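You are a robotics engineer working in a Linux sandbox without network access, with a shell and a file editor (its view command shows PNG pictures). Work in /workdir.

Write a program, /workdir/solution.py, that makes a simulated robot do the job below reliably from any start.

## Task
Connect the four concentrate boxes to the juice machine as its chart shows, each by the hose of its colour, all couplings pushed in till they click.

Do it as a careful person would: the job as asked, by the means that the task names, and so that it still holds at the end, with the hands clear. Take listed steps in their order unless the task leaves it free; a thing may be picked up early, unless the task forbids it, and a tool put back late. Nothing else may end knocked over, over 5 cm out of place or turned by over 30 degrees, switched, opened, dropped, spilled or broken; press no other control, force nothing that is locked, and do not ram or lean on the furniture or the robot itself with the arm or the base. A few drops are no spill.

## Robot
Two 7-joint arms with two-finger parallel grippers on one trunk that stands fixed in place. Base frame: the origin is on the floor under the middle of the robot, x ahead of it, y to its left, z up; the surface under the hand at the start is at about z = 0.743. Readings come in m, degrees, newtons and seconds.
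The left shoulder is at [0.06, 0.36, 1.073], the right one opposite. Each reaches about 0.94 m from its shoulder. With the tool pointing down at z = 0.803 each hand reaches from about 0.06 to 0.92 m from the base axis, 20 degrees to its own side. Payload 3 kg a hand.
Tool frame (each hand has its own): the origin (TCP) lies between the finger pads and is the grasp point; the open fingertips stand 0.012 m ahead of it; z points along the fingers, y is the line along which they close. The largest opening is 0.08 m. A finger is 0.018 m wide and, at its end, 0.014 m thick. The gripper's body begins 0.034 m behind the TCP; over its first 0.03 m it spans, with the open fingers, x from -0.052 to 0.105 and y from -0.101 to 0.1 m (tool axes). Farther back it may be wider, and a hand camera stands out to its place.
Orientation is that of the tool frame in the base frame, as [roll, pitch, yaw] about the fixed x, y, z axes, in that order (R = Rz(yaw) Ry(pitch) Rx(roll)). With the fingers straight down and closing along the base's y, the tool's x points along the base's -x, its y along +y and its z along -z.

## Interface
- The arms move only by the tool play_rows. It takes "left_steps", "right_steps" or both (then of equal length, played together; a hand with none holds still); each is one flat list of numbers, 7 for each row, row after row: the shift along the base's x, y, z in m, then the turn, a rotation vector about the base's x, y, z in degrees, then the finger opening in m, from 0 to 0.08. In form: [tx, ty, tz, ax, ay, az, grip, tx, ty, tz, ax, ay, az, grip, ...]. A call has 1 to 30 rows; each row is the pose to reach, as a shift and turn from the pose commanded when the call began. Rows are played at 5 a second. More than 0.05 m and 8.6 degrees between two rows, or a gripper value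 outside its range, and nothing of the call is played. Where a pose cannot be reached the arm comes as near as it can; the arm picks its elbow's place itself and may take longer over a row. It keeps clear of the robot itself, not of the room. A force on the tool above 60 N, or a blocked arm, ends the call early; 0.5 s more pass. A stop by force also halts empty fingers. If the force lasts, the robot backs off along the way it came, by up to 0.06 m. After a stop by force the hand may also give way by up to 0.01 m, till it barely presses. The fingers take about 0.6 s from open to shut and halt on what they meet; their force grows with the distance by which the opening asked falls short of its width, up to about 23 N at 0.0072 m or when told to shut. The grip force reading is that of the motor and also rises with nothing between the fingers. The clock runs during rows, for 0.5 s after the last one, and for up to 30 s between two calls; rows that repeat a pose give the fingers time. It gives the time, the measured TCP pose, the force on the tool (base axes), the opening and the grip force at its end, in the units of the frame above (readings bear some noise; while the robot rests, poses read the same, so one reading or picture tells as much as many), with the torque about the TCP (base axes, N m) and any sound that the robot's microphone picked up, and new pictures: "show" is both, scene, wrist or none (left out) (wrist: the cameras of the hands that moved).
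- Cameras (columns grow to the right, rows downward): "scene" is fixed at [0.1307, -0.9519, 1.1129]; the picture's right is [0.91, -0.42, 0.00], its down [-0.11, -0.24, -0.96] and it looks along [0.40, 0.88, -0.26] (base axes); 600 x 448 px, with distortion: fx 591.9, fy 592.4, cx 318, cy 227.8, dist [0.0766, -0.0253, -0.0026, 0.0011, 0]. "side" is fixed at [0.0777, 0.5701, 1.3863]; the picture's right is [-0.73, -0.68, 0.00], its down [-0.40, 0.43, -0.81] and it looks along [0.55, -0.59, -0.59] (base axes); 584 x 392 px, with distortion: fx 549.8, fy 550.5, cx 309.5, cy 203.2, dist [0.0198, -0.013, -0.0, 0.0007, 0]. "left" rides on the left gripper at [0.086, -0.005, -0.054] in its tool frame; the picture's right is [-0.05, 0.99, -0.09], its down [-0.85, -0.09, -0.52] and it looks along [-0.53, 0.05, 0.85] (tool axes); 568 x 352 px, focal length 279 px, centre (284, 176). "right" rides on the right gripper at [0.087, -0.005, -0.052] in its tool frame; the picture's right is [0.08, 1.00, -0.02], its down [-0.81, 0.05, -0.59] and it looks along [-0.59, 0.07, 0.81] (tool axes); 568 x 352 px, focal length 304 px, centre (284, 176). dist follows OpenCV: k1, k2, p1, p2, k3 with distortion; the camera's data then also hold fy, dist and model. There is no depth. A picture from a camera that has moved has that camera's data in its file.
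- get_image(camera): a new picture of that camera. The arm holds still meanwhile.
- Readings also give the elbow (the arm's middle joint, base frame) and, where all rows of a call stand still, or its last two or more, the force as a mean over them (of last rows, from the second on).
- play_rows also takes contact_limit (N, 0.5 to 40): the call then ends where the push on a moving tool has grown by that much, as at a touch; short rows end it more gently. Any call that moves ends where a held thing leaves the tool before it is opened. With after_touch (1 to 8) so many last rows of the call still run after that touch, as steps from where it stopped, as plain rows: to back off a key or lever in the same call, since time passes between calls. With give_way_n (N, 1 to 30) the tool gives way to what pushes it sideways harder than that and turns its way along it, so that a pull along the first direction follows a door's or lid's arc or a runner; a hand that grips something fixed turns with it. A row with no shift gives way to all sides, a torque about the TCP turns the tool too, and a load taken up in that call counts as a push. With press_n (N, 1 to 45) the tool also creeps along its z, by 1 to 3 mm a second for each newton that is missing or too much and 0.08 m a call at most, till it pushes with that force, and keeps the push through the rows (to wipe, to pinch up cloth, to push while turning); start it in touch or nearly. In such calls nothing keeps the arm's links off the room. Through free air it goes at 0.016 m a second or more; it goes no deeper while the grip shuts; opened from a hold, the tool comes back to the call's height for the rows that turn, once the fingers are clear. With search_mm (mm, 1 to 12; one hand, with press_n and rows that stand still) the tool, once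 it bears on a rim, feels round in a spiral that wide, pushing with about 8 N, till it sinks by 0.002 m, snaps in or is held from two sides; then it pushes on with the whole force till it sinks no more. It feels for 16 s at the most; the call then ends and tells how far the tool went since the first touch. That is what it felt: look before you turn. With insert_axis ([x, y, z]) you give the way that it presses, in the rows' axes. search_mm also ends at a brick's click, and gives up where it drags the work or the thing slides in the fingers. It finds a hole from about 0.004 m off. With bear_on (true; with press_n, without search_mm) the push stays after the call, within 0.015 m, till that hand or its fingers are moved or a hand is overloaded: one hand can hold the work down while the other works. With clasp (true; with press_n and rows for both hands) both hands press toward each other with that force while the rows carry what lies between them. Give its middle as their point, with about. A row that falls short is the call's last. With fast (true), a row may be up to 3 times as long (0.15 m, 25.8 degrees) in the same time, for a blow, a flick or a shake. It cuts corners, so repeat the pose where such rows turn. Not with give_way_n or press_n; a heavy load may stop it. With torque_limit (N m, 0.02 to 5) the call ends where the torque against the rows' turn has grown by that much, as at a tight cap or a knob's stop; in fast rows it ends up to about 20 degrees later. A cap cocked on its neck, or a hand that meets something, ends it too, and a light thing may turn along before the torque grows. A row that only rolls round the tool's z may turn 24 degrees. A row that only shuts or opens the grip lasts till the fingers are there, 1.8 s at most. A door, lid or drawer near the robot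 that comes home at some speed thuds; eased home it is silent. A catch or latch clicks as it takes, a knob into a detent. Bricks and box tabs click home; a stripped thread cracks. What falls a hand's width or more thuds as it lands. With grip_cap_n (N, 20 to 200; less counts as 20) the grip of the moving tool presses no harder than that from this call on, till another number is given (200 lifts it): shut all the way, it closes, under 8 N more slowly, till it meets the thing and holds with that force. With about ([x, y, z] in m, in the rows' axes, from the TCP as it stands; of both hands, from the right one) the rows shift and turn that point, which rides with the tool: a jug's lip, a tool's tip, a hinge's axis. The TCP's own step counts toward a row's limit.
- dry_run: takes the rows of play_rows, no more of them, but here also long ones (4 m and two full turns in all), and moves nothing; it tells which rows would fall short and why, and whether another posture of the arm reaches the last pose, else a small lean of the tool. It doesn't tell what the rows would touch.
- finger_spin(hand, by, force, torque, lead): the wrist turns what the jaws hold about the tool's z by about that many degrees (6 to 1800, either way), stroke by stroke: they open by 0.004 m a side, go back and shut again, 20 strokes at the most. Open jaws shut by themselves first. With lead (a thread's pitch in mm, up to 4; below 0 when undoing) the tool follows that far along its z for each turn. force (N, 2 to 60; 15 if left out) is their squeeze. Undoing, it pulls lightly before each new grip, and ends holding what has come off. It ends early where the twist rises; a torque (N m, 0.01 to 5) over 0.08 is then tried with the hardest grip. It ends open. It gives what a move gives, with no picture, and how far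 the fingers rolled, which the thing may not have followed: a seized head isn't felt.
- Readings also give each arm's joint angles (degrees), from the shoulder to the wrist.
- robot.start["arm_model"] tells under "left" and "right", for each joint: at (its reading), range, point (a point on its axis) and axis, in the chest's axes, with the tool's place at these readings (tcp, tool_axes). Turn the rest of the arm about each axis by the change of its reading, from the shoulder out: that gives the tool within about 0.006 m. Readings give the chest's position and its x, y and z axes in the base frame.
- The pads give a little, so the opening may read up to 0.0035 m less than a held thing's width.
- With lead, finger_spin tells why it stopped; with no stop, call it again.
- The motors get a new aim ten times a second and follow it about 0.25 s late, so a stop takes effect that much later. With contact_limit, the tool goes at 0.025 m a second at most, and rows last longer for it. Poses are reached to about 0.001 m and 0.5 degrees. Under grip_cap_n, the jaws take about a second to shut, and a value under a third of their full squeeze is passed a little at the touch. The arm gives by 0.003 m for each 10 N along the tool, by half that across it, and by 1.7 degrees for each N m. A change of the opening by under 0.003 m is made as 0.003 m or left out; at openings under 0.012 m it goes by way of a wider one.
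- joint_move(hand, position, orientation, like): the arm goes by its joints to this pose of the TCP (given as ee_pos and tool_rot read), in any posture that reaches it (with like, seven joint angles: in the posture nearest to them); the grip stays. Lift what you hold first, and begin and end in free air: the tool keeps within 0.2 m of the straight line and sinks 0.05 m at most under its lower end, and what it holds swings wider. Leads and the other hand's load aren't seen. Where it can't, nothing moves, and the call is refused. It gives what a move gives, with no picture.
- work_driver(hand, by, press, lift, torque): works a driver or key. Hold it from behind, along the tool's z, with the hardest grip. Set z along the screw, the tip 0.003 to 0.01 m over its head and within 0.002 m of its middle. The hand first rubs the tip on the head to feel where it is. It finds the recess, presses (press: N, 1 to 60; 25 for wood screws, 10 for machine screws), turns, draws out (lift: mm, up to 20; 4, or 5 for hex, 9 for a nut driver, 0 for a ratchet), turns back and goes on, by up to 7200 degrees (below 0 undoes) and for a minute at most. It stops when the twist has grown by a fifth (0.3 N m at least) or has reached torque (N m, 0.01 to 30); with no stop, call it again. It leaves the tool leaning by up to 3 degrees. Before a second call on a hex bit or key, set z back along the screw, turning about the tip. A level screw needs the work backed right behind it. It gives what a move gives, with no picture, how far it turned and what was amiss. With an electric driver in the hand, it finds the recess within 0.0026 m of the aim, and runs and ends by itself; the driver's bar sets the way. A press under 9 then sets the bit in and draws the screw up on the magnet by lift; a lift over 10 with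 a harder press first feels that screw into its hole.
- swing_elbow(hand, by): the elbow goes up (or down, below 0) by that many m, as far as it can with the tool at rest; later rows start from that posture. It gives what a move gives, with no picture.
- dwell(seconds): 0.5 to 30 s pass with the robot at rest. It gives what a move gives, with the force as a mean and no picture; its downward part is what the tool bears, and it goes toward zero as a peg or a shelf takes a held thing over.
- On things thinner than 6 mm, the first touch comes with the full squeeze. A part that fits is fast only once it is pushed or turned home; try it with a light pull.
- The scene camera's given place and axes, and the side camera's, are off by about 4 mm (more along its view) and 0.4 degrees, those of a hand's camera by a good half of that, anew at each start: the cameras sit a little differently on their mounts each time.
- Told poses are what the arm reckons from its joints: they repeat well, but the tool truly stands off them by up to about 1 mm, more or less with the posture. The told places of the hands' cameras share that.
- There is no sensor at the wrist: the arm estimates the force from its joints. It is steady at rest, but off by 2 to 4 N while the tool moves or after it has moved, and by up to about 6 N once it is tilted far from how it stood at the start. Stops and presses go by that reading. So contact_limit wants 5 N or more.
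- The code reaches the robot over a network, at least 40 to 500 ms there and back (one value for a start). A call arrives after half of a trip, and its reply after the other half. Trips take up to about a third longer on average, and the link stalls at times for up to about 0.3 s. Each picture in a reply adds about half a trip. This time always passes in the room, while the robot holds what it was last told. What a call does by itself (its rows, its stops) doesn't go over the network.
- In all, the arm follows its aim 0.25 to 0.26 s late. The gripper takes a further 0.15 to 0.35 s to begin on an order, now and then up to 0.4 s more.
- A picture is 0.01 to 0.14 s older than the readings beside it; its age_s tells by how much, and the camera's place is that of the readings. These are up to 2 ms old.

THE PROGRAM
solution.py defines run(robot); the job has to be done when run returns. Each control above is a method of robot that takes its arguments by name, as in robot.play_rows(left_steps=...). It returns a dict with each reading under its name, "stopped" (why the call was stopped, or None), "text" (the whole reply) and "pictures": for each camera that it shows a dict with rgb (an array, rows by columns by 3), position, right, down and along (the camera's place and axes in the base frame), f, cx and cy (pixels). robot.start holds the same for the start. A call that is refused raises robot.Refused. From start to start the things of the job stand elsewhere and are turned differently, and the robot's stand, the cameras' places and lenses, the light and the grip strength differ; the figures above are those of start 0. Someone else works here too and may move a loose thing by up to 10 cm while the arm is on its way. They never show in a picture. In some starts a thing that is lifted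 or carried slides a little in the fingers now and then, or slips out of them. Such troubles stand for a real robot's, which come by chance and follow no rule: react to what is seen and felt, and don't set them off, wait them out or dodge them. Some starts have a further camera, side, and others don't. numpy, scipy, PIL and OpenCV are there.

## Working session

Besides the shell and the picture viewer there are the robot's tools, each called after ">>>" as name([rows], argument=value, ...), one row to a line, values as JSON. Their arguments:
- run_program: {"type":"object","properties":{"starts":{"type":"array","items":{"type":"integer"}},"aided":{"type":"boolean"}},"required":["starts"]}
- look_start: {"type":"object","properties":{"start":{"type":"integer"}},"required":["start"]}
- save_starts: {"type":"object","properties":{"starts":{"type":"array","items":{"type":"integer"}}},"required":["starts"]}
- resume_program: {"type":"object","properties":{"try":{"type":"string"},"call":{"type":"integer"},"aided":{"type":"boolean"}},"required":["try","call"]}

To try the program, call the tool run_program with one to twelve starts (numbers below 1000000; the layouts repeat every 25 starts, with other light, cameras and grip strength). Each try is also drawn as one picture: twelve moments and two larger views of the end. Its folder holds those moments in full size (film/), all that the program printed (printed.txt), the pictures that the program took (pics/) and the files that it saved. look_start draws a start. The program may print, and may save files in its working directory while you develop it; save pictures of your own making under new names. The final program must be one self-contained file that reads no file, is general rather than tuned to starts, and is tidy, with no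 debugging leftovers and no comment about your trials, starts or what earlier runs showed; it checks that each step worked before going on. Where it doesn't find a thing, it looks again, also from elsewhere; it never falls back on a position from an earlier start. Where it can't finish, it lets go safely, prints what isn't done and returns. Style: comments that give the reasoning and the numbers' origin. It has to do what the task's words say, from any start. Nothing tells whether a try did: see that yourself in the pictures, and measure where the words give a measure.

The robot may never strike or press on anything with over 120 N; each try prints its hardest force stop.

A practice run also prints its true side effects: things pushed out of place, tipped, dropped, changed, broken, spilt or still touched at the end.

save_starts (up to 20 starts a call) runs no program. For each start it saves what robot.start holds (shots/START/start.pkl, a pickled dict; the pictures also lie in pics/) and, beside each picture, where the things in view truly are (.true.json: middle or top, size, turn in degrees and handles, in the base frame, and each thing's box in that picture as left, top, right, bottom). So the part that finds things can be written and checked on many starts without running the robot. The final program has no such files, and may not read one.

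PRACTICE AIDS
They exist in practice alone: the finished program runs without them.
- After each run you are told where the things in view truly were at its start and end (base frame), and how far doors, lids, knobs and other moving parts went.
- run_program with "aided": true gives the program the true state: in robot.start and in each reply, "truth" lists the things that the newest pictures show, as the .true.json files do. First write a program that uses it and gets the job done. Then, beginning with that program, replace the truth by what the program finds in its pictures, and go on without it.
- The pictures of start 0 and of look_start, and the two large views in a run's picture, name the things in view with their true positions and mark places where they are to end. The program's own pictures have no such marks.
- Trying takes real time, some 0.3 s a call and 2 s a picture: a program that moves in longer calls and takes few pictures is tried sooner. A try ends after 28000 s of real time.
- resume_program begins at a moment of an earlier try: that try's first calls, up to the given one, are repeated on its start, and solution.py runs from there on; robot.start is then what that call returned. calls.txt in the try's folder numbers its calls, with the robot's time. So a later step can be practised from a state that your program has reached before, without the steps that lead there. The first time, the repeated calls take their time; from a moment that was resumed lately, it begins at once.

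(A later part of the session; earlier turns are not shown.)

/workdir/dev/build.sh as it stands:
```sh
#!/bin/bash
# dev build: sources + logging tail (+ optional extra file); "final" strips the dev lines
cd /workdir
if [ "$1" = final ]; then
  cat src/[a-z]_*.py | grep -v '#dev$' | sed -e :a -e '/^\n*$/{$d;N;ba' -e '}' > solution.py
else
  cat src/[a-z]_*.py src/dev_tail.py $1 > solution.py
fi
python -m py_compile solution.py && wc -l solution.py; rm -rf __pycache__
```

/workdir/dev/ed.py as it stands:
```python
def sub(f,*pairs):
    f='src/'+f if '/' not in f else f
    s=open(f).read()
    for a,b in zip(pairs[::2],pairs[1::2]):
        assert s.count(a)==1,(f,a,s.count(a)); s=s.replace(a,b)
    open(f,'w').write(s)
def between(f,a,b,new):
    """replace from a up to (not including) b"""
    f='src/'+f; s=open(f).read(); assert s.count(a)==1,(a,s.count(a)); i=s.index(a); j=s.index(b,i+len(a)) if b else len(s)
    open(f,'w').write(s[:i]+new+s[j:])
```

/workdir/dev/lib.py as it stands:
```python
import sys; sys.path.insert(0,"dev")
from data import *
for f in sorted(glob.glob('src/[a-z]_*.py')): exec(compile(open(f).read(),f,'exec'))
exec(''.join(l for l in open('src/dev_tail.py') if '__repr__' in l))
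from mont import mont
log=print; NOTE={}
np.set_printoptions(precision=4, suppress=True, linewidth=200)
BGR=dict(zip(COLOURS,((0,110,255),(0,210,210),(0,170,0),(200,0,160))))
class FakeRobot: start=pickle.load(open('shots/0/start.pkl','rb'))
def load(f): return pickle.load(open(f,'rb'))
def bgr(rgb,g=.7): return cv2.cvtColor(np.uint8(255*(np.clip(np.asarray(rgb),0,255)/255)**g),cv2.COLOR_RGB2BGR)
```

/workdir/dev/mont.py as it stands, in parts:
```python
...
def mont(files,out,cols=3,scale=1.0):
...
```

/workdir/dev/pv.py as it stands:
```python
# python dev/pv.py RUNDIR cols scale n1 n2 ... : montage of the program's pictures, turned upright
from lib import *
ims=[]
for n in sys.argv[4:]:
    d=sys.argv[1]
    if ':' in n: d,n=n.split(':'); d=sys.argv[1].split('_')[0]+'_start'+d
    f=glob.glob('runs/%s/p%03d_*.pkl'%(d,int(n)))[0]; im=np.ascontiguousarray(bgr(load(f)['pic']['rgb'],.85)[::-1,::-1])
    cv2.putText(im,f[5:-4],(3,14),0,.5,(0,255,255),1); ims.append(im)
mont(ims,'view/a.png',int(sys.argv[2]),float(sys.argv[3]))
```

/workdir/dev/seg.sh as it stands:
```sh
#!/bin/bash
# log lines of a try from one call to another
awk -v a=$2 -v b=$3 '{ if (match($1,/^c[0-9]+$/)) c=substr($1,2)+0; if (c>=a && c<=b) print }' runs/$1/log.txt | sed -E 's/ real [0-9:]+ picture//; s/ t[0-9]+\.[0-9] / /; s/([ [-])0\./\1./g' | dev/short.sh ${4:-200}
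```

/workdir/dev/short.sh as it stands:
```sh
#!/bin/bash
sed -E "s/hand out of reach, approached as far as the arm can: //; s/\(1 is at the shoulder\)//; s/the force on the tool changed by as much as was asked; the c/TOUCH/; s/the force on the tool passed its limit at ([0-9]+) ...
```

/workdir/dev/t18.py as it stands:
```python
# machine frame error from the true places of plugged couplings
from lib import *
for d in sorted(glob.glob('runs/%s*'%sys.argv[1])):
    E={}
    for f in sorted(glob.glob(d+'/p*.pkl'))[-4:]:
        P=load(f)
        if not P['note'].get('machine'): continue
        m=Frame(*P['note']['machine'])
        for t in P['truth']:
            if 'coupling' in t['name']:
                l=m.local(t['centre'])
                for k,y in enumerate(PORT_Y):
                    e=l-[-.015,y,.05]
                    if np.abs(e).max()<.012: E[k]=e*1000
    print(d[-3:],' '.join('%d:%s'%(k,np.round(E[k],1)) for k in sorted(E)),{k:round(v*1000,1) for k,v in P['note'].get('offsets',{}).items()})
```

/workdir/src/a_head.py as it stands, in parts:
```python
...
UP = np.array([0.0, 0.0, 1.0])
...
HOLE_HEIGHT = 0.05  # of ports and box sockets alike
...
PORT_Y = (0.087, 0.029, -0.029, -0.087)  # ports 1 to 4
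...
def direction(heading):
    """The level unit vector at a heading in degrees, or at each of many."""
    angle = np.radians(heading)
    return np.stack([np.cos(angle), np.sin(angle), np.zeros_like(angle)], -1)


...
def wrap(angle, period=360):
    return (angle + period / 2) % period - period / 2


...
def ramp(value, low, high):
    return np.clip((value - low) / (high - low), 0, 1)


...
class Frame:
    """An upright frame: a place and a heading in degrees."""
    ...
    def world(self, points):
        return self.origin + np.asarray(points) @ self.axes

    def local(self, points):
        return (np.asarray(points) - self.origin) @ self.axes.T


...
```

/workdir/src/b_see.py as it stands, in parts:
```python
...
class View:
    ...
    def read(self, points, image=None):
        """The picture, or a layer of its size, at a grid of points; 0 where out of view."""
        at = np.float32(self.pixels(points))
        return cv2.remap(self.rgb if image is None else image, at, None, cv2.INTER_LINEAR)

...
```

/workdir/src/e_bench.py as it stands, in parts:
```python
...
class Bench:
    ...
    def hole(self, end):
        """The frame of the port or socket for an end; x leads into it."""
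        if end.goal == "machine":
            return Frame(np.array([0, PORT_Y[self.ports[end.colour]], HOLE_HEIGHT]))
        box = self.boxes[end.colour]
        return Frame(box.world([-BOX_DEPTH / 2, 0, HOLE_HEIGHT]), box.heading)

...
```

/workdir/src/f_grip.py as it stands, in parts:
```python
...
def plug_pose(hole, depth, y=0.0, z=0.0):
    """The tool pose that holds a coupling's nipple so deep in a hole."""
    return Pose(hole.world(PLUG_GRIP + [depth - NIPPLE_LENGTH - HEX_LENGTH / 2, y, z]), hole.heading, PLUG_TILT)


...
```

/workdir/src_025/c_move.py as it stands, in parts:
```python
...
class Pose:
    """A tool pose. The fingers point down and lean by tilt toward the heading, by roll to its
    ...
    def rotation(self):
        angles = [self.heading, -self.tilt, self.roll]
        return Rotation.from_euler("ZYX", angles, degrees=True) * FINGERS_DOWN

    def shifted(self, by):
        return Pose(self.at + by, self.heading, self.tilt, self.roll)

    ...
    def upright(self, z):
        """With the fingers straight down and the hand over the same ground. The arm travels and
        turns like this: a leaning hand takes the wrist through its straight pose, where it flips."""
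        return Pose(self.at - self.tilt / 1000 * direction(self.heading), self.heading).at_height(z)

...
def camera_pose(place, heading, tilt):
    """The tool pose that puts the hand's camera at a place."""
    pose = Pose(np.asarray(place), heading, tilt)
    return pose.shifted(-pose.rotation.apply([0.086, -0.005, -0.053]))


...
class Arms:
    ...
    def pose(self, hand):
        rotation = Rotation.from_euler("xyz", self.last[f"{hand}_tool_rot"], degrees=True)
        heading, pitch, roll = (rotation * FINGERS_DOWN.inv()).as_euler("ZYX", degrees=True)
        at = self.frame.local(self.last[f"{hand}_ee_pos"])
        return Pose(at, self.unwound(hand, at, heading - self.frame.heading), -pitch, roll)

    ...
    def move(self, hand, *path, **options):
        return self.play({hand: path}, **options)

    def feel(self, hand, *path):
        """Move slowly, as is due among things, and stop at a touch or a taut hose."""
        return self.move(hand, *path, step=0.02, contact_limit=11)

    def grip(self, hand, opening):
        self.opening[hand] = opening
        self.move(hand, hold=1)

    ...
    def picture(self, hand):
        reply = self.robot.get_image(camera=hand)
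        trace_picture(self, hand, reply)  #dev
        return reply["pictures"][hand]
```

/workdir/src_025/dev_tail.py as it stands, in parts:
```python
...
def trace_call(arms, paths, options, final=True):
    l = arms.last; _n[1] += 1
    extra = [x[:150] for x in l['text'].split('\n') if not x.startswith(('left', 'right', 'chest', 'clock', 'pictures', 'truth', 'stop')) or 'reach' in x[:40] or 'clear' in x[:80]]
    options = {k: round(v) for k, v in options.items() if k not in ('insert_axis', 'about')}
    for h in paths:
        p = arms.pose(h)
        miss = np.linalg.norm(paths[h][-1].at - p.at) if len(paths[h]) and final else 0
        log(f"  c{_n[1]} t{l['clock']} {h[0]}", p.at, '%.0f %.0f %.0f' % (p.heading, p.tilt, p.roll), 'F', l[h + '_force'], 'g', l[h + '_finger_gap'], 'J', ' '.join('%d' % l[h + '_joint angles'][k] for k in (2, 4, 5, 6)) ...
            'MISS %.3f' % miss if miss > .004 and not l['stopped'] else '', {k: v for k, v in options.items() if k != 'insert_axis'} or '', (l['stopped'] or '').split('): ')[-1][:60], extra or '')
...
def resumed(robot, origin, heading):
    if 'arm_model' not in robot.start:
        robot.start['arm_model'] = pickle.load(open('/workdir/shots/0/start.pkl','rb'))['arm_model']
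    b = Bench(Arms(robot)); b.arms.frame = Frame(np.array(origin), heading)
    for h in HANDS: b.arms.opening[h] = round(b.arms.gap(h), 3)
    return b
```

```bash
cd /workdir && dev/seg.sh 026_start509 68 86 175; echo; dev/seg.sh 026_start509 98 120 175 | grep -v " l \["
```

```text
 c68 r [-.1337 -.3509 .25 ] -95 0 -0 F [.4,-.3,-1.4] g .0799 J -3 0 48 91 
 c68 l [-.3517 .6205 .4543] -0 0 0 F [-2.0,-3.5,-1.8] g .0796 J -15 -8 81 -25 
 c69 p019_right
closer purple/box ['0.90 -.134 -.396 -78']
 c70 r [-.1761 -.2489 .2501] 2 -0 0 F [.2,-.9,-1.7] g .0799 J -4 -1 48 7 
 c70 l [-.3512 .622 .4538] -0 -0 -0 F [-.4,.1,-1.3] g .0796 J -16 -8 81 -25 
 c71 p020_right
socket .91 [((0.0),(-.0015))]
GRIP right (-.138 -.378 .0155 h-98 t30)
 c72 r [-.1339 -.3491 .2497] -98 -0 0 F [1.3,-.1,-.4] g .0421 J -2 0 48 94 
 c72 l [-.3517 .6211 .4537] 0 -0 -0 F [-1.0,-.3,-.8] g .0796 J -15 -8 81 -25 
 c73 r [-.1373 -.3785 .0412] -98 30 0 F [-1.3,-1.1,-1.7] g .0421 J -42 -16 26 118 {cl11} 
 c74 r [-.1379 -.3784 .0147] -98 30 0 F [.0,-.5,.0] g .0421 J -46 2 22 106 {cl7} 
 c75 r [-.1379 -.3784 .0146] -98 30 0 F [.3,-.1,-1.0] g .0173 J -45 2 22 106 
 c76 r [-.117 -.2527 .1001] -6 -0 -0 F [.0,-1.5,-.7] g .0173 J -20 11 28 4 {cl11} 
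 c77 r [-.0706 -.2441 .072 ] 2 30 -0 F [1.4,-1.0,-.9] g .0173 J 1 17 -19 -8 {cl11} 
 c78 r [-.0706 -.246 .0571] 2 30 -0 F [.8,-1.2,-1.8] g .0173 J 2 16 -20 -8 {cl11} 
 c79 r [-.0566 -.2451 .0574] 2 30 0 F [1.7,-.4,-3.7] g .0173 J 2 15 -19 -7 {cl7} TOUCH 
 c80 r [-.0488 -.2489 .0582] 2 30 0 F [-4.7,.8,-.6] g .0173 J 2 14 -18 -7 {pr18,se6} ['went: [.0068,-.0047,.0011]']
 depth [ .0061 -.0045 .0017] False slack .0034
 c81 r [-.0194 -.2473 .052 ] 1 32 -1 F [-19.9,-.7,-5.0] g .0173 J -2 15 -18 -6 MISS .030 {pr30,gw2} 
 depth [ .0355 -.0039 -.0045] False slack .0034
 c82 r [-.0174 -.2467 .0576] 1 32 -1 F [-44.2,1.2,-5.3] g .0176 J -3 14 -17 -4 MISS .006 {pr42,gw2} 
 depth [ .0376 -.0034 .0011] False slack .0034
 c83 p021_right
 c84 r [-.0532 -.2447 .0627] 3 31 0 F [2.7,-1.3,-.6] g .0176 J 0 10 -20 -4 MISS .018 
plug purple/box NONE
 c85 r [-.1332 -.3493 .1012] -97 -0 0 F [2.3,.3,.3] g .0176 J -32 19 28 79 {cl11} 
 c86 r [-.1367 -.3779 .0403] -98 30 0 F [.4,-.8,-.2] g .0176 J -49 1 25 105 {cl11} 

 c98 p026_right
closer purple/box ['0.86 -.140 -.411 -84']
 c99 r [-.1741 -.2428 .2501] 1 0 -0 F [.1,-.3,.1] g .0796 J 1 0 47 7 
 c100 p027_right
socket .90 [((-.0005),(-.0025))]
GRIP right (-.142 -.393 .0155 h-94 t30)
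 c101 r [-.1389 -.3623 .2495] -94 -0 0 F [1.4,-.5,-.9] g .0382 J 1 0 48 87 
 c102 r [-.1426 -.3935 .0406] -94 30 0 F [-.6,-.7,-1.3] g .0382 J -42 -22 22 118 {cl11} 
 c103 r [-.142 -.3929 .0155] -94 30 0 F [-1.9,-.2,-1.1] g .0382 J -45 -2 18 105 {cl7} 
 c104 r [-.1419 -.3927 .0155] -94 30 0 F [-1.9,-.2,-1.2] g .0173 J -45 -3 18 105 
 c105 r [-.1019 -.2413 .0931] 1 8 0 F [-.5,-.6,-1.7] g .0173 J -13 11 16 0 {cl11} 
 c106 r [-.0684 -.2414 .0714] 1 30 0 F [.5,-1.9,-1.9] g .0173 J -2 12 -19 -2 {cl11} 
 c107 r [-.0688 -.2406 .0554] 1 30 -0 F [3.1,-.6,-2.2] g .0173 J -1 12 -20 -2 {cl11} 
 c108 r [-.0557 -.2411 .0556] 1 30 -0 F [2.9,-2.0,-1.4] g .0173 J -2 12 -18 -2 {cl7} TOUCH 
 c109 r [-.0458 -.2391 .0473] 1 30 -0 F [1.0,-.6,-.5] g .0173 J -2 12 -18 -2 {pr18,se6} SANK; the comm ['went: [.008,.0006,-.0077]']
 depth [ .0072 .0015 -.0092] False slack .0021
 c110 r [-.0261 -.237 .0427] 0 29 0 F [1.3,-.9,-1.2] g .0173 J -3 11 -14 -1 {pr30,gw2} OVER60 
 depth [ .0269 .0032 -.0138] False slack .0021
 c111 r [-.0188 -.2369 .0397] 0 35 1 F [-39.3,2.6,-6.6] g .0176 J -3 8 -23 1 MISS .008 {pr42,gw2} 
 depth [ .0342 .0033 -.0168] False slack .0021
 c112 p028_right
NOTE regrip
 c113 r [-.0185 -.2371 .0419] -0 35 1 F [-14.3,1.6,-6.9] g .0176 J -3 9 -24 1 MISS .011 
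 c114 r [-.0185 -.237 .0414] -0 35 1 F [2.6,-.7,.4] g .0266 J -3 9 -24 1 
 c115 r [-.0551 -.2395 .0519] 1 30 -0 F [4.2,-.6,-.5] g .0266 J -4 8 -19 0 MISS .008 
 c116 r [-.0548 -.2398 .052 ] 1 30 -0 F [4.2,-.4,-.4] g .0 J -4 8 -19 0 
 c117 p029_right
 c118 r [-.0676 -.2414 .0563] 1 30 0 F [2.9,-1.7,.9] g .0 J -3 8 -20 1 
plug purple/box NONE
 c119 r [-.0677 -.2413 .0563] 1 30 0 F [2.9,-1.6,1.0] g .0382 J -3 8 -20 1 
 c120 r [-.1203 -.2414 .3101] 1 -0 -0 F [.8,.0,-1.6] g .0382 J -12 -1 58 8 {cl11} 
```

```bash
cd /workdir && dev/seg.sh 026_start416 196 216 175 | grep -v " l \["; python dev/t18.py 026 | sed 's/np.float64//g'; grep -h "^table" runs/026*/log.txt | cut -c1-22 | tr '\n' ' '
```

```text
 c196 p045_right
closer yellow/machine ['0.91 -.290 -.048 120']
GRIP right (-.281 -.064 .0155 h120 t30)
 c197 r [-.2657 -.0902 .2507] 120 0 -0 F [1.3,-.7,-1.1] g .0344 J -14 -1 48 -95 
 c198 r [-.2817 -.0632 .0403] 120 30 0 F [-.7,-.5,2.7] g .0344 J 1 48 40 -141 {cl11} 
 c199 r [-.2806 -.0635 .0152] 120 30 -0 F [.0,-1.9,2.3] g .0344 J 2 50 37 -144 {cl7} 
 c200 r [-.2805 -.0634 .0153] 120 30 -0 F [-.3,-1.9,1.8] g .017 J 2 50 37 -144 
 c201 r [-.1382 -.0397 .1 ] 22 -0 -0 F [1.7,-2.0,.7] g .017 J -30 26 42 -16 {cl11} 
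 c202 r [-.0652 -.0286 .0721] -0 30 -0 F [2.4,-1.2,.5] g .017 J -29 38 5 0 {cl11} 
 c203 r [-.0635 -.0296 .0574] -0 30 0 F [.4,-1.4,1.8] g .017 J -26 39 3 0 {cl11} 
 c204 r [-.0506 -.0295 .0567] -0 30 0 F [.6,-1.9,2.2] g .017 J -27 38 4 0 {cl7} TOUCH 
 c205 r [-.0459 -.0274 .0508] -0 30 0 F [-6.7,-3.3,1.3] g .0172 J -26 37 5 1 {pr18,se6} ['went: [.0043,.0014,-.0056]']
 depth [ .0031 .0016 -.0057] False slack .0000
 c206 r [-.017 -.0303 .0465] 1 31 -2 F [1.3,.1,1.0] g .0172 J -28 35 6 2 {pr18,se6} SANK; the comm ['went: [.0289,-.0045,-.0044]']
 depth [ .032 -.0013 -.01 ] False slack .0000
 c207 r [-.0131 -.0282 .0441] 0 31 2 F [-41.0,4.6,-4.1] g .0181 J -23 34 5 0 MISS .005 {pr42,gw2} 
 depth [ .0359 .0008 -.0124] False slack .0000
 c208 p046_right
NOTE regrip
 c209 r [-.0134 -.0284 .0446] 0 31 2 F [-10.4,4.1,-9.4] g .0181 J -21 34 5 0 MISS .010 
 c210 r [-.0137 -.0289 .0449] 0 31 2 F [1.4,-.3,1.0] g .026 J -21 34 5 0 
 c211 r [-.0258 -.0338 .0551] 2 32 -2 F [3.7,-1.7,.6] g .026 J -28 33 4 3 MISS .012 
 c212 r [-.0258 -.0335 .0548] 2 32 -2 F [2.9,-1.3,2.9] g .0 J -28 33 4 3 
 c213 p047_right
 c214 r [-.0643 -.0291 .0566] 0 31 0 F [3.1,-2.7,2.3] g .0 J -25 34 2 2 
plug yellow/machine NONE
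 c215 r [-.0642 -.029 .0567] 0 30 0 F [2.8,-3.0,2.1] g .034 J -25 34 2 2 
 c216 r [-.12 -.029 .31 ] 0 -0 -0 F [1.1,.0,-1.3] g .034 J -39 15 67 13 {cl11} 
401 0:[ 3.7 -0.2  0.2] 1:[ 3.8 -0.4  0.2] 2:[2.7 0.3 0.2] 3:[2.8 0.1 0.2] {'left': (-0.4), 'right': (0.6)}
406  {'left': (2.1), 'right': (0.3)}
413 0:[ 0.7 -1.4 -0.2] 1:[ 1.2 -1.4 -0.2] 2:[ 0.7 -1.4 -0.2] 3:[ 1.2 -1.4 -0.2] {'left': (-0.7), 'right': (-0.2)}
415 0:[-1.9  0.1  0.2] 1:[-1.4  0.9  0.2] 2:[-1.9  0.9  0.2] 3:[-1.5  0.7  0.2] {'left': (1.8), 'right': (-0.7)}
416 0:[ 6.3 -2.9  0. ] 1:[ 4.8 -3.1  0. ] 3:[ 2.9 -3.4  0. ] {'left': (-1.2), 'right': (-0.7)}
502 0:[ 1.3 -2.5 -1.3] 1:[ 1.8 -1.8 -1.3] 2:[ 1.4 -2.3 -1.3] 3:[ 1.  -2.7 -1.3] {'left': (-2.9), 'right': (0.3)}
503 0:[ 1.   3.5 -0.3] 1:[ 2.1  4.5 -0.3] 3:[ 3.   4.4 -1.3] {'left': (1.6), 'right': 0.0}
504 0:[ 0.1  1.2 -0.2] 1:[ 0.6  1.8 -0.2] 2:[-0.   1.5 -0.2] 3:[ 0.4  1.  -0.2] {'left': (0.6), 'right': (0.1)}
507 0:[ 1.4 -1.5 -1.5] 1:[ 0.9 -0.9 -1.5] 2:[ 0.3 -1.2 -1.5] 3:[-0.3 -1.5 -0.5] {'left': (0.8), 'right': (0.8)}
509 0:[ 0.6 -0.1 -1. ] 1:[ 0.1 -0.4  0. ] 2:[-0.3 -0.6 -1. ] 3:[ 0.3 -0.7  0. ] {'left': (-1.7), 'right': (-0.4)}
511 0:[-0.3  0.2  0.2] 1:[ 0.2  0.1 -0.8] 2:[0.7 0.1 0.2] 3:[1.2 0.1 0.2] {'left': (0.3), 'right': (0.1)}
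514 0:[-2.5 -1.7 -0.8] 1:[-2.5 -1.7 -0.8] 2:[-2.4 -1.7  0.2] 3:[-2.4 -0.7  0.2] {'left': 0.0, 'right': (-0.7)}
table True 0.001050000 table True -0.00209999 table True -0.00329999 table True -0.00094999 table True -0.00199999 table True -0.00070000 table True -0.00019999 table True -0.00430000 table True -0.00225000 table True 0.000499999 table True 0.001300000 table True -0.00269999 
```

```bash
cd /workdir && grep -B1 -h "NONE\|NOTE regrip" runs/026_start{401,507,514}/log.txt | grep picture; python dev/pv.py 026_start509 3 0.8 21 28 416:46 401:18 507:54 514:92
```

```text
(no output)
```

View /workdir/view/a.png

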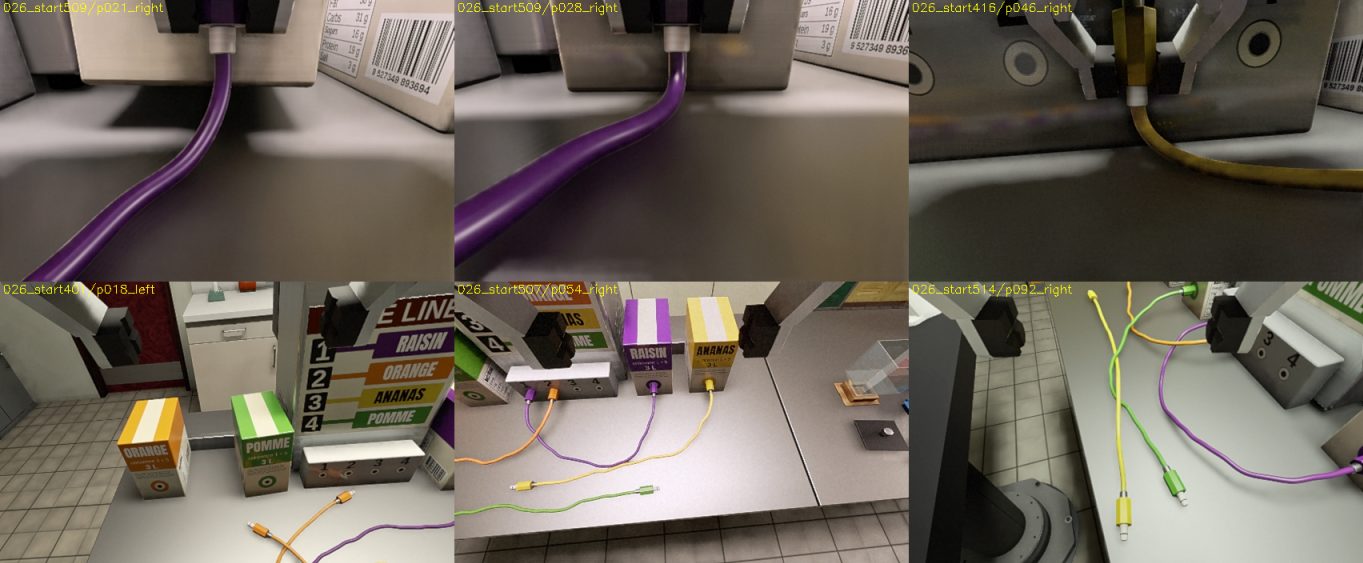

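```bash
cd /workdir && cat > dev/t26.py <<'EOF'
# error of plug grips (along, across, z; + = coupling further ahead) and outcome
from lib import *
import re
for d in sorted(glob.glob('runs/%s*'%sys.argv[1])):
    L=open(d+'/log.txt').read().split('\n'); out=[]; pic=None; cur=None
    for i,l in enumerate(L):
        m=re.search(r'picture (p\d+_\w+)',l)
        if m: pic=m[1]
        if l.startswith('closer'): cp=pic; col=l.split()[1].split('/')
        if l.startswith('GRIP') and '->' not in l:
            x,y,z,h=map(float,re.search(r'\((\S+) (\S+) (\S+) h(\S+)',l).groups()); P=load(f'{d}/{cp}.pkl'); fr=Frame(*P['note']['machine']); g=Frame(np.array([x,y,0]),h)
            C=[g.local(fr.local(t['centre'])) for t in P['truth'] if t['name']==col[0]+' coupling']
            e=min(C,key=np.linalg.norm) if C else np.full(3,.1); cur='%s%s%s %d,z%d'%(col[0][0],col[1][0],l.split()[1][0].upper(),round(1000*np.hypot(*e[:2])-18),round(e[2]*1000-9))
        if l.startswith('plug') and cur: out.append(cur+' FAIL'*('NONE' in l)); cur=None
    print(d[-3:],' | '.join(out))
EOF
python dev/t26.py 026; python dev/t26.py 025
```

```text
401 obL 5,z0 FAIL | obL 0,z1 | omR 3,z1 | pbR 3,z0 | pmR 3,z0 | gbR 4,z0 | gmL 0,z0 | ymR 5,z0
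406 pbR 0,z0
413 obL -2,z0 | omR 1,z0 | ybR 2,z0 | ymR 3,z0 | gbR 3,z0 | gmR 2,z0 | pbR 2,z0 | pmR 3,z0
415 ybR -3,z0 | ymR 1,z0 | obL 1,z0 | omR -2,z0 | pbR -3,z0 | pmR 0,z0 | gbL 0,z0 | gmR -2,z0
416 ybR 5,z0 | ymR 5,z0 FAIL | ymR 5,z3 FAIL | ymR 6,z5 FAIL | pbR 6,z0 | pmR 5,z1 | obL 2,z0 | omR 2,z2 | ymR 5,z3 FAIL | ymR 4,z0 FAIL | ymR 4,z2 FAIL | ymR 5,z2 FAIL | ymR 5,z3 FAIL | gmR 4,z0
502 obL 1,z-1 | omR 2,z0 | pbR 3,z-1 | pmR 2,z-1 | ybR 3,z-1 | ymR 2,z-1 | gbR 2,z-1 | gmR 3,z-1
503 gbR 2,z0 | gmL 3,z0 | obL 4,z0 | omL 3,z0 | pbR 0,z0 | pmR 2,z0
504 ybR -4,z1 | ymR -2,z0 | obL 8,z0 | omL -2,z0 | pbR 0,z0 | pmL -1,z0 | gbL -2,z0 | gmL -2,z0
507 obL -2,z0 | omL -3,z0 | pbR 1,z0 | pmL -2,z0 | ybR 2,z0 | ymR 2,z0 FAIL | ymR 0,z0 | gbR 2,z0 | gmL -2,z0
509 pbR 2,z0 FAIL | pbR 3,z4 FAIL | pbR -3,z24 FAIL | pbR 3,z5 FAIL | pbR 0,z6 FAIL | pbR -3,z24 FAIL | pbR 0,z6 FAIL | obL 3,z0 FAIL | obL 2,z1 | omL 3,z0 | ybR 2,z0 | ymR 2,z0 | gbR 2,z0 | gmL 4,z0 | pmR 1,z0 | pbR 1,z0 FAIL | pbR 1,z0
511 obL 3,z0 | omR 4,z0 | pbR 5,z0 | pmR 2,z2 | ybR 4,z0 | ymR 5,z0 | gbL 1,z1 | gmL 4,z0
514 pbR 0,z-1 | pmR -2,z0 | obL -1,z-1 | omL -1,z-1 | gbR -2,z-1 | ybR -1,z0 FAIL | ybR -1,z-1 FAIL | ybR -2,z-1 | ymR -2,z-1 | gmL -1,z-1
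401 ybR 3,z1 | ymR 2,z1 | pbR 3,z0 | pmR 3,z1 | gbR 4,z0 | gmL 1,z0 FAIL | gmL 1,z0 | omR 0,z5 FAIL
404 ybR 1,z0 | ymR 2,z0 | obL 4,z0 | omL 0,z0 | gbL 2,z0 | gmL 0,z0
405 obL -1,z0 | omL 0,z0 | ybR 1,z0 | ymR 0,z0 | pbR 1,z0 | pmR 0,z0 | gbR 1,z0 | gmR 1,z0
406 pbR 1,z0 | pmR 0,z0 | gbL 3,z0 FAIL | gbL 3,z0 FAIL | ybR -1,z2 FAIL | ybR 0,z0 | ymR 0,z0 | gmL 2,z0
408 obL 9,z0 | omR -3,z0 | pbR -1,z0 | pmR -4,z1 | ybR -2,z0 | ymR -2,z0 | gmR -1,z0 | gbL -3,z0
410 obL 0,z-1 | omL -1,z-1 | pbL -1,z-1 | pmR 0,z0 | ybR 1,z0 | ymR 2,z-1 | gbR 9,z-1 FAIL | gbL 1,z-1 | gmL -2,z0
412 pbR -1,z0 | pmR 0,z0 | obL -1,z0 | omL -5,z1 | ybR -2,z0 | ymR 0,z0 | gmR -1,z0 | gbL -1,z0
413 
415 obL 1,z0 | omR -4,z0 FAIL | pbR -2,z0 | pmR 1,z1 | gbL 0,z0 | gmR -4,z1 | omR -1,z0
416 pbR 5,z0 | obL 3,z0 | omL 2,z2 | ybR 4,z0 | pmR 5,z1 FAIL | pmL 0,z0 FAIL | ymR 6,z0 FAIL
419 obL 1,z0 | omL 3,z0 | pbR 1,z0 FAIL | pbR 2,z0 FAIL | pbR 2,z0 FAIL | ybR 0,z2 | ymR 2,z0 | gbL 2,z0 | gmL 4,z0 | pmR 2,z1 | pbR 2,z0
424 gbR 0,z-1 | gmL 2,z-1 | pbR -3,z-1 | pmR -2,z1 | ybR -2,z-1 | ymR -2,z-1 | omR -6,z0 | obL 0,z1
```

```bash
cd /workdir && grep -h "^machine\|^table" runs/026_start511/log.txt; dev/seg.sh 026_start511 88 94 150;  dev/seg.sh 026_start514 282 286 170; cat > dev/x.py <<'EOF'
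def run(robot):
    b=resumed(robot,ORIGIN,HEADING); a=b.arms; h='right'; a.opening[h]=0; hole=Frame(np.array([0,PORT_Y[1],HOLE_HEIGHT]))
    def probe(y,z):
        a.move(h,a.pose(h).shifted(-.004*direction(0)),plug_pose(hole,-.008,y,z),step=.004)
        a.move(h,plug_pose(hole,.012,y,z),step=.003,contact_limit=7)
        e=a.pose(h).at-plug_pose(hole,0).at
        T=[a.frame.local(t['centre'])-a.pose(h).at for t in a.last['truth'] if t['name']=='orange coupling']
        log('PROBE',y,z,np.round(e*1000,1),np.round(1000*min(T,key=np.linalg.norm)) if T else '')
    for y in (.012,.009,.006,.004,.003,.002,.001,0,-.001,-.002,-.003,-.004,-.006): probe(y,0)
    for z in (.009,.006,.004,.003,.002,.001,0,-.001,-.002,-.003,-.004,-.006,-.009): probe(0,z)
EOF
python - <<'EOF'
import re
L=open('/workdir/runs/026_start511/log.txt').read(); m=re.search(r'machine Frame\(origin=array\(\[(.*?)\]\), heading=np.float64\((.*?)\)',L); z=re.search(r'table True \S+ (\S+)',L)[1]
o=[float(x) for x in m[1].split(',')]; o[2]=float(z); open('/workdir/dev/x.py','a').write(f'ORIGIN,HEADING={o},{m[2]}\n')
EOF
dev/build.sh dev/x.py
```

```text
machine Frame(origin=array([ 0.79  , -0.023 ,  0.7445]), heading=np.float64(0.5))
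table True 0.0013000000000000893 0.7458
 c88 r [-.1346 -.1031 .0161] -72 30 -0 F [-.9,2.4,-.9] g .017 J -31 -7 40 110 
 c89 r [-.0643 .0291 .0717] -1 30 1 F [-.4,1.0,-2.1] g .017 J -19 -8 12 45 {cl11} 
 c90 r [-.0648 .0292 .057 ] 0 30 -0 F [.3,.0,-1.3] g .017 J -20 -9 11 45 {cl11} 
 c91 r [-.0411 .0295 .0567] 0 30 -0 F [2.2,2.2,-2.7] g .017 J -18 -8 14 43 {cl7} TOUCH 
 c92 r [-.037 .0296 .0569] 0 30 -0 F [-.7,1.2,-.3] g .017 J -18 -8 15 42 {pr18,se6} SANK; the comm ['went: [.0035,.0001,-.0001]','heard: snap']
 depth [.012 .0006 .0004] True slack .0000
plug orange/machine CLICK
 c93 r [-.037 .0296 .0569] 0 30 -0 F [.1,1.2,-.6] g .017 J -18 -8 15 42 
 c94 r [-.0369 .0296 .057 ] 0 30 -0 F [.3,1.1,-.5] g .034 J -18 -8 15 42 
 c282 r [-.0491 .2302 .0573] 0 30 0 F [-1.0,3.3,-1.1] g .0172 J -25 -4 21 58 {cl7} TOUCH 
 c283 r [-.0412 .2308 .0544] 0 29 -0 F [-.6,3.9,-.6] g .0172 J -24 -4 23 57 {pr18,se6} SANK; the comm ['went: [.0079,.0001,-.0029]']
 depth [ .0108 .0008 -.0021] False slack .0000
 c284 r [-.037 .2307 .057 ] -1 29 3 F [-29.6,5.9,-3.1] g .0172 J -23 -4 20 56 MISS .005 {pr30,gw2} 
 depth [.015 .0007 .0005] False slack .0000
 c285 r [-.0332 .2302 .0556] 1 32 0 F [-.7,3.5,-.5] g .0172 J -25 -6 20 58 {pr42,gw2} OVER72 ['heard: snap']
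 depth [ .0188 .0002 -.0009] True slack .0000
plug green/box CLICK
 c286 r [-.0331 .2303 .0556] 1 32 0 F [-2.7,.7,-.4] g .0172 J -25 -6 20 58 
1487 solution.py
```

>>> resume_program(try="026_start511", call=90, aided=true)

```text
start 511: the program ran to its end; ended at 403 s after 52 calls; force stops 0; side effects: ju orange b is still touched; picture: runs/031_start511/film.png
truly, at the start (base frame, m): orange hose middle [0.647, 0.016, 0.75]; orange coupling middle [0.617, 0.299, 0.755], turned -179.0 degrees; orange coupling middle [0.702, -0.259, 0.755], turned -165.0 degrees; green hose middle [0.467, -0.146, 0.749]; green coupling middle [0.542, 0.119, 0.755], turned -29.0 degrees; green coupling middle [0.53, -0.401, 0.755], turned -139.0 degrees; purple hose middle [0.597, -0.111, 0.752]; purple coupling middle [0.615, 0.167, 0.755], turned -116.0 degrees; purple coupling middle [0.62, -0.396, 0.755], turned 9.0 degrees; yellow hose middle [0.564, 0.034, 0.75]; yellow coupling middle [0.519, 0.313, 0.755], turned 180.0 degrees; yellow coupling middle [0.604, -0.247, 0.755], turned -165.0 degrees; apple concentrate box middle [0.804, 0.18, 0.841], turned -72.0 degrees; grape concentrate box middle [0.848, -0.239, 0.841], turned -90.0 degrees; pineapple concentrate box middle [0.825, -0.446, 0.841], turned -81.0 degrees; orange concentrate box middle [0.787, 0.34, 0.841], turned -95.0 degrees
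truly, at the end (base frame, m): orange hose middle [0.636, 0.163, 0.769]; orange coupling middle [0.768, 0.336, 0.795], turned -86.0 degrees; orange coupling middle [0.759, 0.005, 0.788], turned -94.0 degrees; green hose middle [0.467, -0.146, 0.749]; green coupling middle [0.542, 0.119, 0.755], turned -31.0 degrees; green coupling middle [0.53, -0.401, 0.755], turned -139.0 degrees; purple hose middle [0.605, -0.11, 0.75]; purple coupling middle [0.618, 0.174, 0.755], turned 165.0 degrees; purple coupling middle [0.62, -0.396, 0.755], turned 177.0 degrees; yellow hose middle [0.562, 0.034, 0.75]; yellow coupling middle [0.519, 0.315, 0.755], turned -164.0 degrees; yellow coupling middle [0.604, -0.247, 0.755], turned -165.0 degrees; apple concentrate box middle [0.842, 0.194, 0.841], turned -89.0 degrees; grape concentrate box middle [0.848, -0.239, 0.841], turned -90.0 degrees; orange concentrate box middle [0.86, 0.343, 0.841], turned -86.0 degrees
```

```bash
cd /workdir && dev/build.sh; d=$(ls -d runs/* | tail -1); grep PROBE $d/log.txt | cut -c7- | paste - -; grep -c heard $d/log.txt
```

```text
1476 solution.py
0.012 0 [-3.7 11.9 -0.6] [22. -1. -7.]	0.009 0 [-4.1 10.   1. ] [22. -1. -7.]
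0.006 0 [-3.8  5.9  0.1] [22. -1. -6.]	0.004 0 [-3.7  3.6 -0.8] [22. -0. -6.]
0.003 0 [-2.4  2.  -0.1] [22. -1. -7.]	0.002 0 [-2.3  1.6 -0.1] [23. -0. -7.]
0.001 0 [ 8.4  0.8 -0.5] [22. -1. -7.]	0 0 [ 7.3  0.6 -0.2] [22. -0. -7.]
-0.001 0 [-1.9 -1.  -0.2] [22.  0. -7.]	-0.002 0 [-3.5 -2.7 -0.1] [22.  0. -7.]
-0.003 0 [-3.7 -3.2 -0.1] [22. -0. -6.]	-0.004 0 [-3.7 -3.8 -0.4] [22.  0. -7.]
-0.006 0 [-3.3 -6.  -0.3] [21. -1. -7.]	0 0.009 [-3.5  0.6  9.4] [22. -0. -7.]
0 0.006 [-3.7 -0.2  6.5] [22. -0. -7.]	0 0.004 [-3.4  0.6  3.7] [22. -0. -7.]
0 0.003 [-3.1 -0.   2.6] [21. -1. -7.]	0 0.002 [-3.4 -0.3  2. ] [22. -0. -6.]
0 0.001 [2.3 0.1 0.4] [22. -1. -7.]	0 0 [ 8.2 -0.1  0.3] [22.  0. -7.]
0 -0.001 [-2.9 -0.3 -1.4] [22. -0. -7.]	0 -0.002 [ 8.   0.5 -0.9] [21. -0. -6.]
0 -0.003 [-2.4 -0.3 -3.4] [22. -0. -6.]	0 -0.004 [-2.1 -0.3 -4.1] [21. -0. -5.]
0 -0.006 [-3.4 -0.  -6.2] [22.  0. -5.]	0 -0.009 [-3.5 -0.  -9.2] [22. -1. -5.]
0
```

```bash
cd /workdir && cat > /tmp/e.py <<'EOF'
import sys; sys.path.insert(0,'dev')
from ed import *
sub('dev_tail.py',"""        miss = np""","""        if .012 < l[h + '_finger_gap'] < .022 and l.get('truth'):
            T = [Pose(p.at, 0, 30).rotation.apply(p.rotation.inv().apply(arms.frame.local(t['centre']) - p.at)) for t in l['truth'] if 'coupling' in t['name']]
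            T = [t for t in T if np.linalg.norm(t) < .04]
            if T: extra = extra + ['IN %.0f %.0f' % (T[0][0] * 1000, T[0][2] * 1000)]
        miss = np""")
EOF
python /tmp/e.py; cat > dev/frame.py <<'EOF'
# python dev/frame.py RUNDIR : appends that try's frame to dev/x.py
import re,sys
L=open(f'/workdir/runs/{sys.argv[1]}/log.txt').read(); m=re.search(r'machine Frame\(origin=array\(\[(.*?)\]\), heading=np.float64\((.*?)\)',L); z=re.search(r'table True \S+ (\S+)',L)
o=[float(x) for x in m[1].split(',')]; o[2]=float(z[1]) if z else o[2]; open('/workdir/dev/x.py','a').write(f'ORIGIN,HEADING={o},{m[2]}\n')
EOF
cat > dev/x0.py <<'EOF'
def run(robot):
    b=resumed(robot,ORIGIN,HEADING); a=b.arms; h='right'
    a.picture(h); a.grip(h,0); held=a.pose(h)
    lifted, before = held.upright(0.1), plug_pose(hole, -0.03).upright(0.1)
    back = max(0, lifted.at[0] + 0.15) * ramp(abs(wrap(lifted.heading)), 15, 45)
    clear = lifted.shifted([-back, np.clip(before.at[1] - lifted.at[1], -back, back), 0])
    mid=Pose((clear.at+before.at)/2,(clear.heading+before.heading)/2)
    for p in (held.shifted(0.025 * UP), lifted, clear, mid, before, plug_pose(hole, -0.016, 0, 0.015),plug_pose(hole, -0.015)): a.feel(h,p)
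    a.opening['left']=.08
    p=camera_pose(hole.world([-.14,.32,.09]),-80,30); a.move('left',p.upright(.3),p); a.picture('left'); a.picture(h)
EOF
cp dev/x0.py dev/x.py; echo "hole=Frame(np.array([0,-.029,.05]))" >> dev/x.py; python dev/frame.py 026_start416; dev/build.sh dev/x.py
```

```text
1492 solution.py
```

>>> resume_program(try="026_start416", call=199, aided=true)

```text
start 416: the program ran to its end; ended at 930 s after 12 calls; force stops 0; side effects: ju pineapple a is still touched; picture: runs/032_start416/film.png
truly, at the start (base frame, m): orange hose middle [0.673, -0.074, 0.753]; orange coupling middle [0.688, 0.212, 0.756], turned 166.0 degrees; orange coupling middle [0.672, -0.36, 0.756], turned -13.0 degrees; green hose middle [0.602, -0.255, 0.752]; green coupling middle [0.55, 0.026, 0.756], turned -79.0 degrees; green coupling middle [0.648, -0.538, 0.756], turned 159.0 degrees; purple hose middle [0.684, -0.18, 0.752]; purple coupling middle [0.782, 0.085, 0.756], turned 12.0 degrees; purple coupling middle [0.675, -0.456, 0.756], turned 179.0 degrees; yellow hose middle [0.564, -0.009, 0.752]; yellow coupling middle [0.673, 0.254, 0.756], turned 120.0 degrees; yellow coupling middle [0.484, -0.28, 0.756], turned 158.0 degrees; pineapple concentrate box middle [0.783, -0.525, 0.842], turned -139.0 degrees; grape concentrate box middle [0.8, -0.354, 0.842], turned -117.0 degrees; orange concentrate box middle [0.808, 0.321, 0.842], turned -55.0 degrees; apple concentrate box middle [0.875, 0.127, 0.842], turned -146.0 degrees
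truly, at the end (base frame, m): orange hose middle [0.678, -0.074, 0.753]; orange coupling middle [0.688, 0.213, 0.756], turned 176.0 degrees; orange coupling middle [0.674, -0.36, 0.756], turned 178.0 degrees; green hose middle [0.62, -0.343, 0.752]; green coupling middle [0.549, -0.065, 0.756], turned -165.0 degrees; green coupling middle [0.667, -0.625, 0.756], turned -178.0 degrees; purple hose middle [0.689, -0.177, 0.752]; purple coupling middle [0.784, 0.091, 0.756], turned 150.0 degrees; purple coupling middle [0.674, -0.457, 0.756], turned -170.0 degrees; yellow hose middle [0.66, -0.365, 0.771]; yellow coupling middle [0.751, -0.148, 0.799], turned -4.0 degrees; yellow coupling middle [0.747, -0.586, 0.797], turned 96.0 degrees; apple concentrate box middle [0.897, 0.134, 0.842], turned -161.0 degrees; grape concentrate box middle [0.855, -0.367, 0.842], turned -97.0 degrees; orange concentrate box middle [0.909, 0.282, 0.842], turned -95.0 degrees
```

```bash
cd /workdir && d=$(ls -d runs/* | tail -1); cat $d/log.txt | sed 's/ J [-0-9 ]*/ /' | dev/short.sh 150; cp dev/x0.py dev/x.py; echo "hole=Frame(np.array([-.006,-.243,.05]),2)" >> dev/x.py; python dev/frame.py 026_start509; dev/build.sh dev/x.py
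```

```text
 c1 real 17:06:22 picture p001_right
 c2 t903.0 r [-0.2804 -0.0635 0.0155] 120 30 -0 F [-0.2,-1.6,2.1] g 0.017 ['IN 23 -6']
 c3 t905.1 r [-0.2808 -0.0636 0.0403] 120 30 -0 F [0.4,-0.5,1.0] g 0.017 {cl11} ['IN 23 -6']
 c4 t908.8 r [-0.2651 -0.0891 0.1007] 120 -0 -0 F [-0.5,0.0,1.6] g 0.017 {cl11} ['IN 23 -6']
 c5 t910.0 r [-0.2658 -0.0903 0.0994] 120 -0 -0 F [0.8,0.8,0.5] g 0.017 {cl11} ['IN 23 -6']
 c6 t914.3 r [-0.1871 -0.0585 0.1 ] 60 0 0 F [0.2,0.3,0.8] g 0.017 {cl11} ['IN 23 -5']
 c7 t918.5 r [-0.1091 -0.0292 0.0997] 0 -0 0 F [0.4,-0.5,0.1] g 0.017 {cl11} ['IN 24 -4']
 c8 t921.7 r [-0.0644 -0.0296 0.0721] -0 30 0 F [2.6,1.5,2.8] g 0.017 {cl11} ['IN 24 -4']
 c9 t923.3 r [-0.0644 -0.0286 0.0568] -0 30 0 F [3.4,-0.5,2.8] g 0.017 {cl11} ['IN 23 -5']
 c10 t928.4 l [-0.1179 0.1932 0.1371] -80 30 -0 F [0.1,0.2,-1.2] g 0.0796 
 c11 real 17:07:13 picture p002_left
 c12 real 17:07:13 picture p003_right
1492 solution.py
```

>>> resume_program(try="026_start509", call=74, aided=true)

```text
start 509: the program ran to its end; ended at 289 s after 12 calls; force stops 0; side effects: ju grape b is still touched; picture: runs/033_start509/film.png
truly, at the start (base frame, m): orange hose middle [0.56, -0.064, 0.752]; orange coupling middle [0.576, 0.22, 0.755], turned 172.0 degrees; orange coupling middle [0.521, -0.347, 0.755], turned -103.0 degrees; green hose middle [0.417, -0.021, 0.75]; green coupling middle [0.44, 0.248, 0.755], turned -171.0 degrees; green coupling middle [0.395, -0.286, 0.755], turned -165.0 degrees; purple hose middle [0.54, -0.198, 0.752]; purple coupling middle [0.541, 0.088, 0.755], turned 47.0 degrees; purple coupling middle [0.537, -0.483, 0.755], turned -174.0 degrees; yellow hose middle [0.411, -0.109, 0.752]; yellow coupling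 middle [0.487, 0.153, 0.755], turned -126.0 degrees; yellow coupling middle [0.462, -0.379, 0.755], turned -162.0 degrees; apple concentrate box middle [0.735, 0.124, 0.841], turned -80.0 degrees; grape concentrate box middle [0.7, -0.326, 0.841], turned -109.0 degrees; orange concentrate box middle [0.76, 0.313, 0.841], turned -100.0 degrees; pineapple concentrate box middle [0.703, -0.508, 0.841], turned -92.0 degrees
truly, at the end (base frame, m): orange hose middle [0.561, -0.038, 0.752]; orange coupling middle [0.575, 0.238, 0.755], turned -173.0 degrees; orange coupling middle [0.461, -0.3, 0.755], turned -121.0 degrees; green hose middle [0.417, -0.021, 0.75]; green coupling middle [0.44, 0.248, 0.755], turned -168.0 degrees; green coupling middle [0.395, -0.286, 0.755], turned -162.0 degrees; purple hose middle [0.539, -0.156, 0.758]; purple coupling middle [0.537, 0.111, 0.755], turned -171.0 degrees; purple coupling middle [0.636, -0.337, 0.797], turned 173.0 degrees; yellow hose middle [0.409, -0.11, 0.752]; yellow coupling middle [0.487, 0.153, 0.755], turned -127.0 degrees; yellow coupling middle [0.46, -0.38, 0.755], turned -157.0 degrees; grape concentrate box middle [0.755, -0.342, 0.841], turned -93.0 degrees; pineapple concentrate box middle [0.744, -0.502, 0.841], turned -90.0 degrees; apple concentrate box middle [0.792, 0.124, 0.841], turned -93.0 degrees
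```

```bash
cd /workdir && dev/build.sh; d=$(ls -d runs/* | tail -1); cat $d/log.txt | sed 's/ J [-0-9 ]*/ /' | dev/short.sh 150; python - <<'EOF'
import sys; sys.path.insert(0,'dev')
from lib import *
mont([cv2.resize(bgr(load(f'{d}/p002_left.pkl')['pic']['rgb'][::-1,::-1],.8)[20:190,150:420],None,fx=2.4,fy=2.4) for d in sorted(glob.glob('runs/*'))[-2:]],'view/a.png',2,1)
EOF
```

```text
1480 solution.py
 c1 real 17:10:54 picture p001_right
 c2 t267.4 r [-0.1378 -0.3782 0.0148] -98 30 0 F [0.2,-0.1,-0.9] g 0.0173 ['IN 23 -6']
 c3 t269.0 r [-0.1381 -0.3788 0.04 ] -98 30 0 F [0.2,0.0,-2.2] g 0.0173 {cl11} ['IN 23 -6']
 c4 t272.4 r [-0.133 -0.3473 0.1002] -98 -0 -0 F [0.2,-1.2,-1.7] g 0.0173 {cl11} ['IN 23 -6']
 c5 t274.0 r [-0.1505 -0.3323 0.0999] -98 0 0 F [0.4,0.1,-1.5] g 0.0173 {cl11} ['IN 23 -6']
 c6 t276.6 r [-0.1323 -0.289 0.0999] -48 -0 0 F [0.2,-2.5,-2.4] g 0.0173 {cl11} ['IN 23 -5']
 c7 t279.1 r [-0.1142 -0.2465 0.0996] 2 -0 -0 F [0.5,-1.4,-0.7] g 0.0173 {cl11} ['IN 23 -5']
 c8 t282.0 r [-0.072 -0.2455 0.0722] 2 30 -0 F [1.7,-0.9,-3.3] g 0.0173 {cl11} ['IN 23 -5']
 c9 t283.3 r [-0.07 -0.2454 0.0557] 2 30 -0 F [0.8,0.2,-1.3] g 0.0173 {cl11} ['IN 23 -5']
 c10 t287.9 l [-0.1341 -0.0269 0.1373] -80 30 0 F [0.7,-3.1,-1.5] g 0.0796 
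 c11 real 17:11:48 picture p002_left
 c12 real 17:11:48 picture p003_right
```

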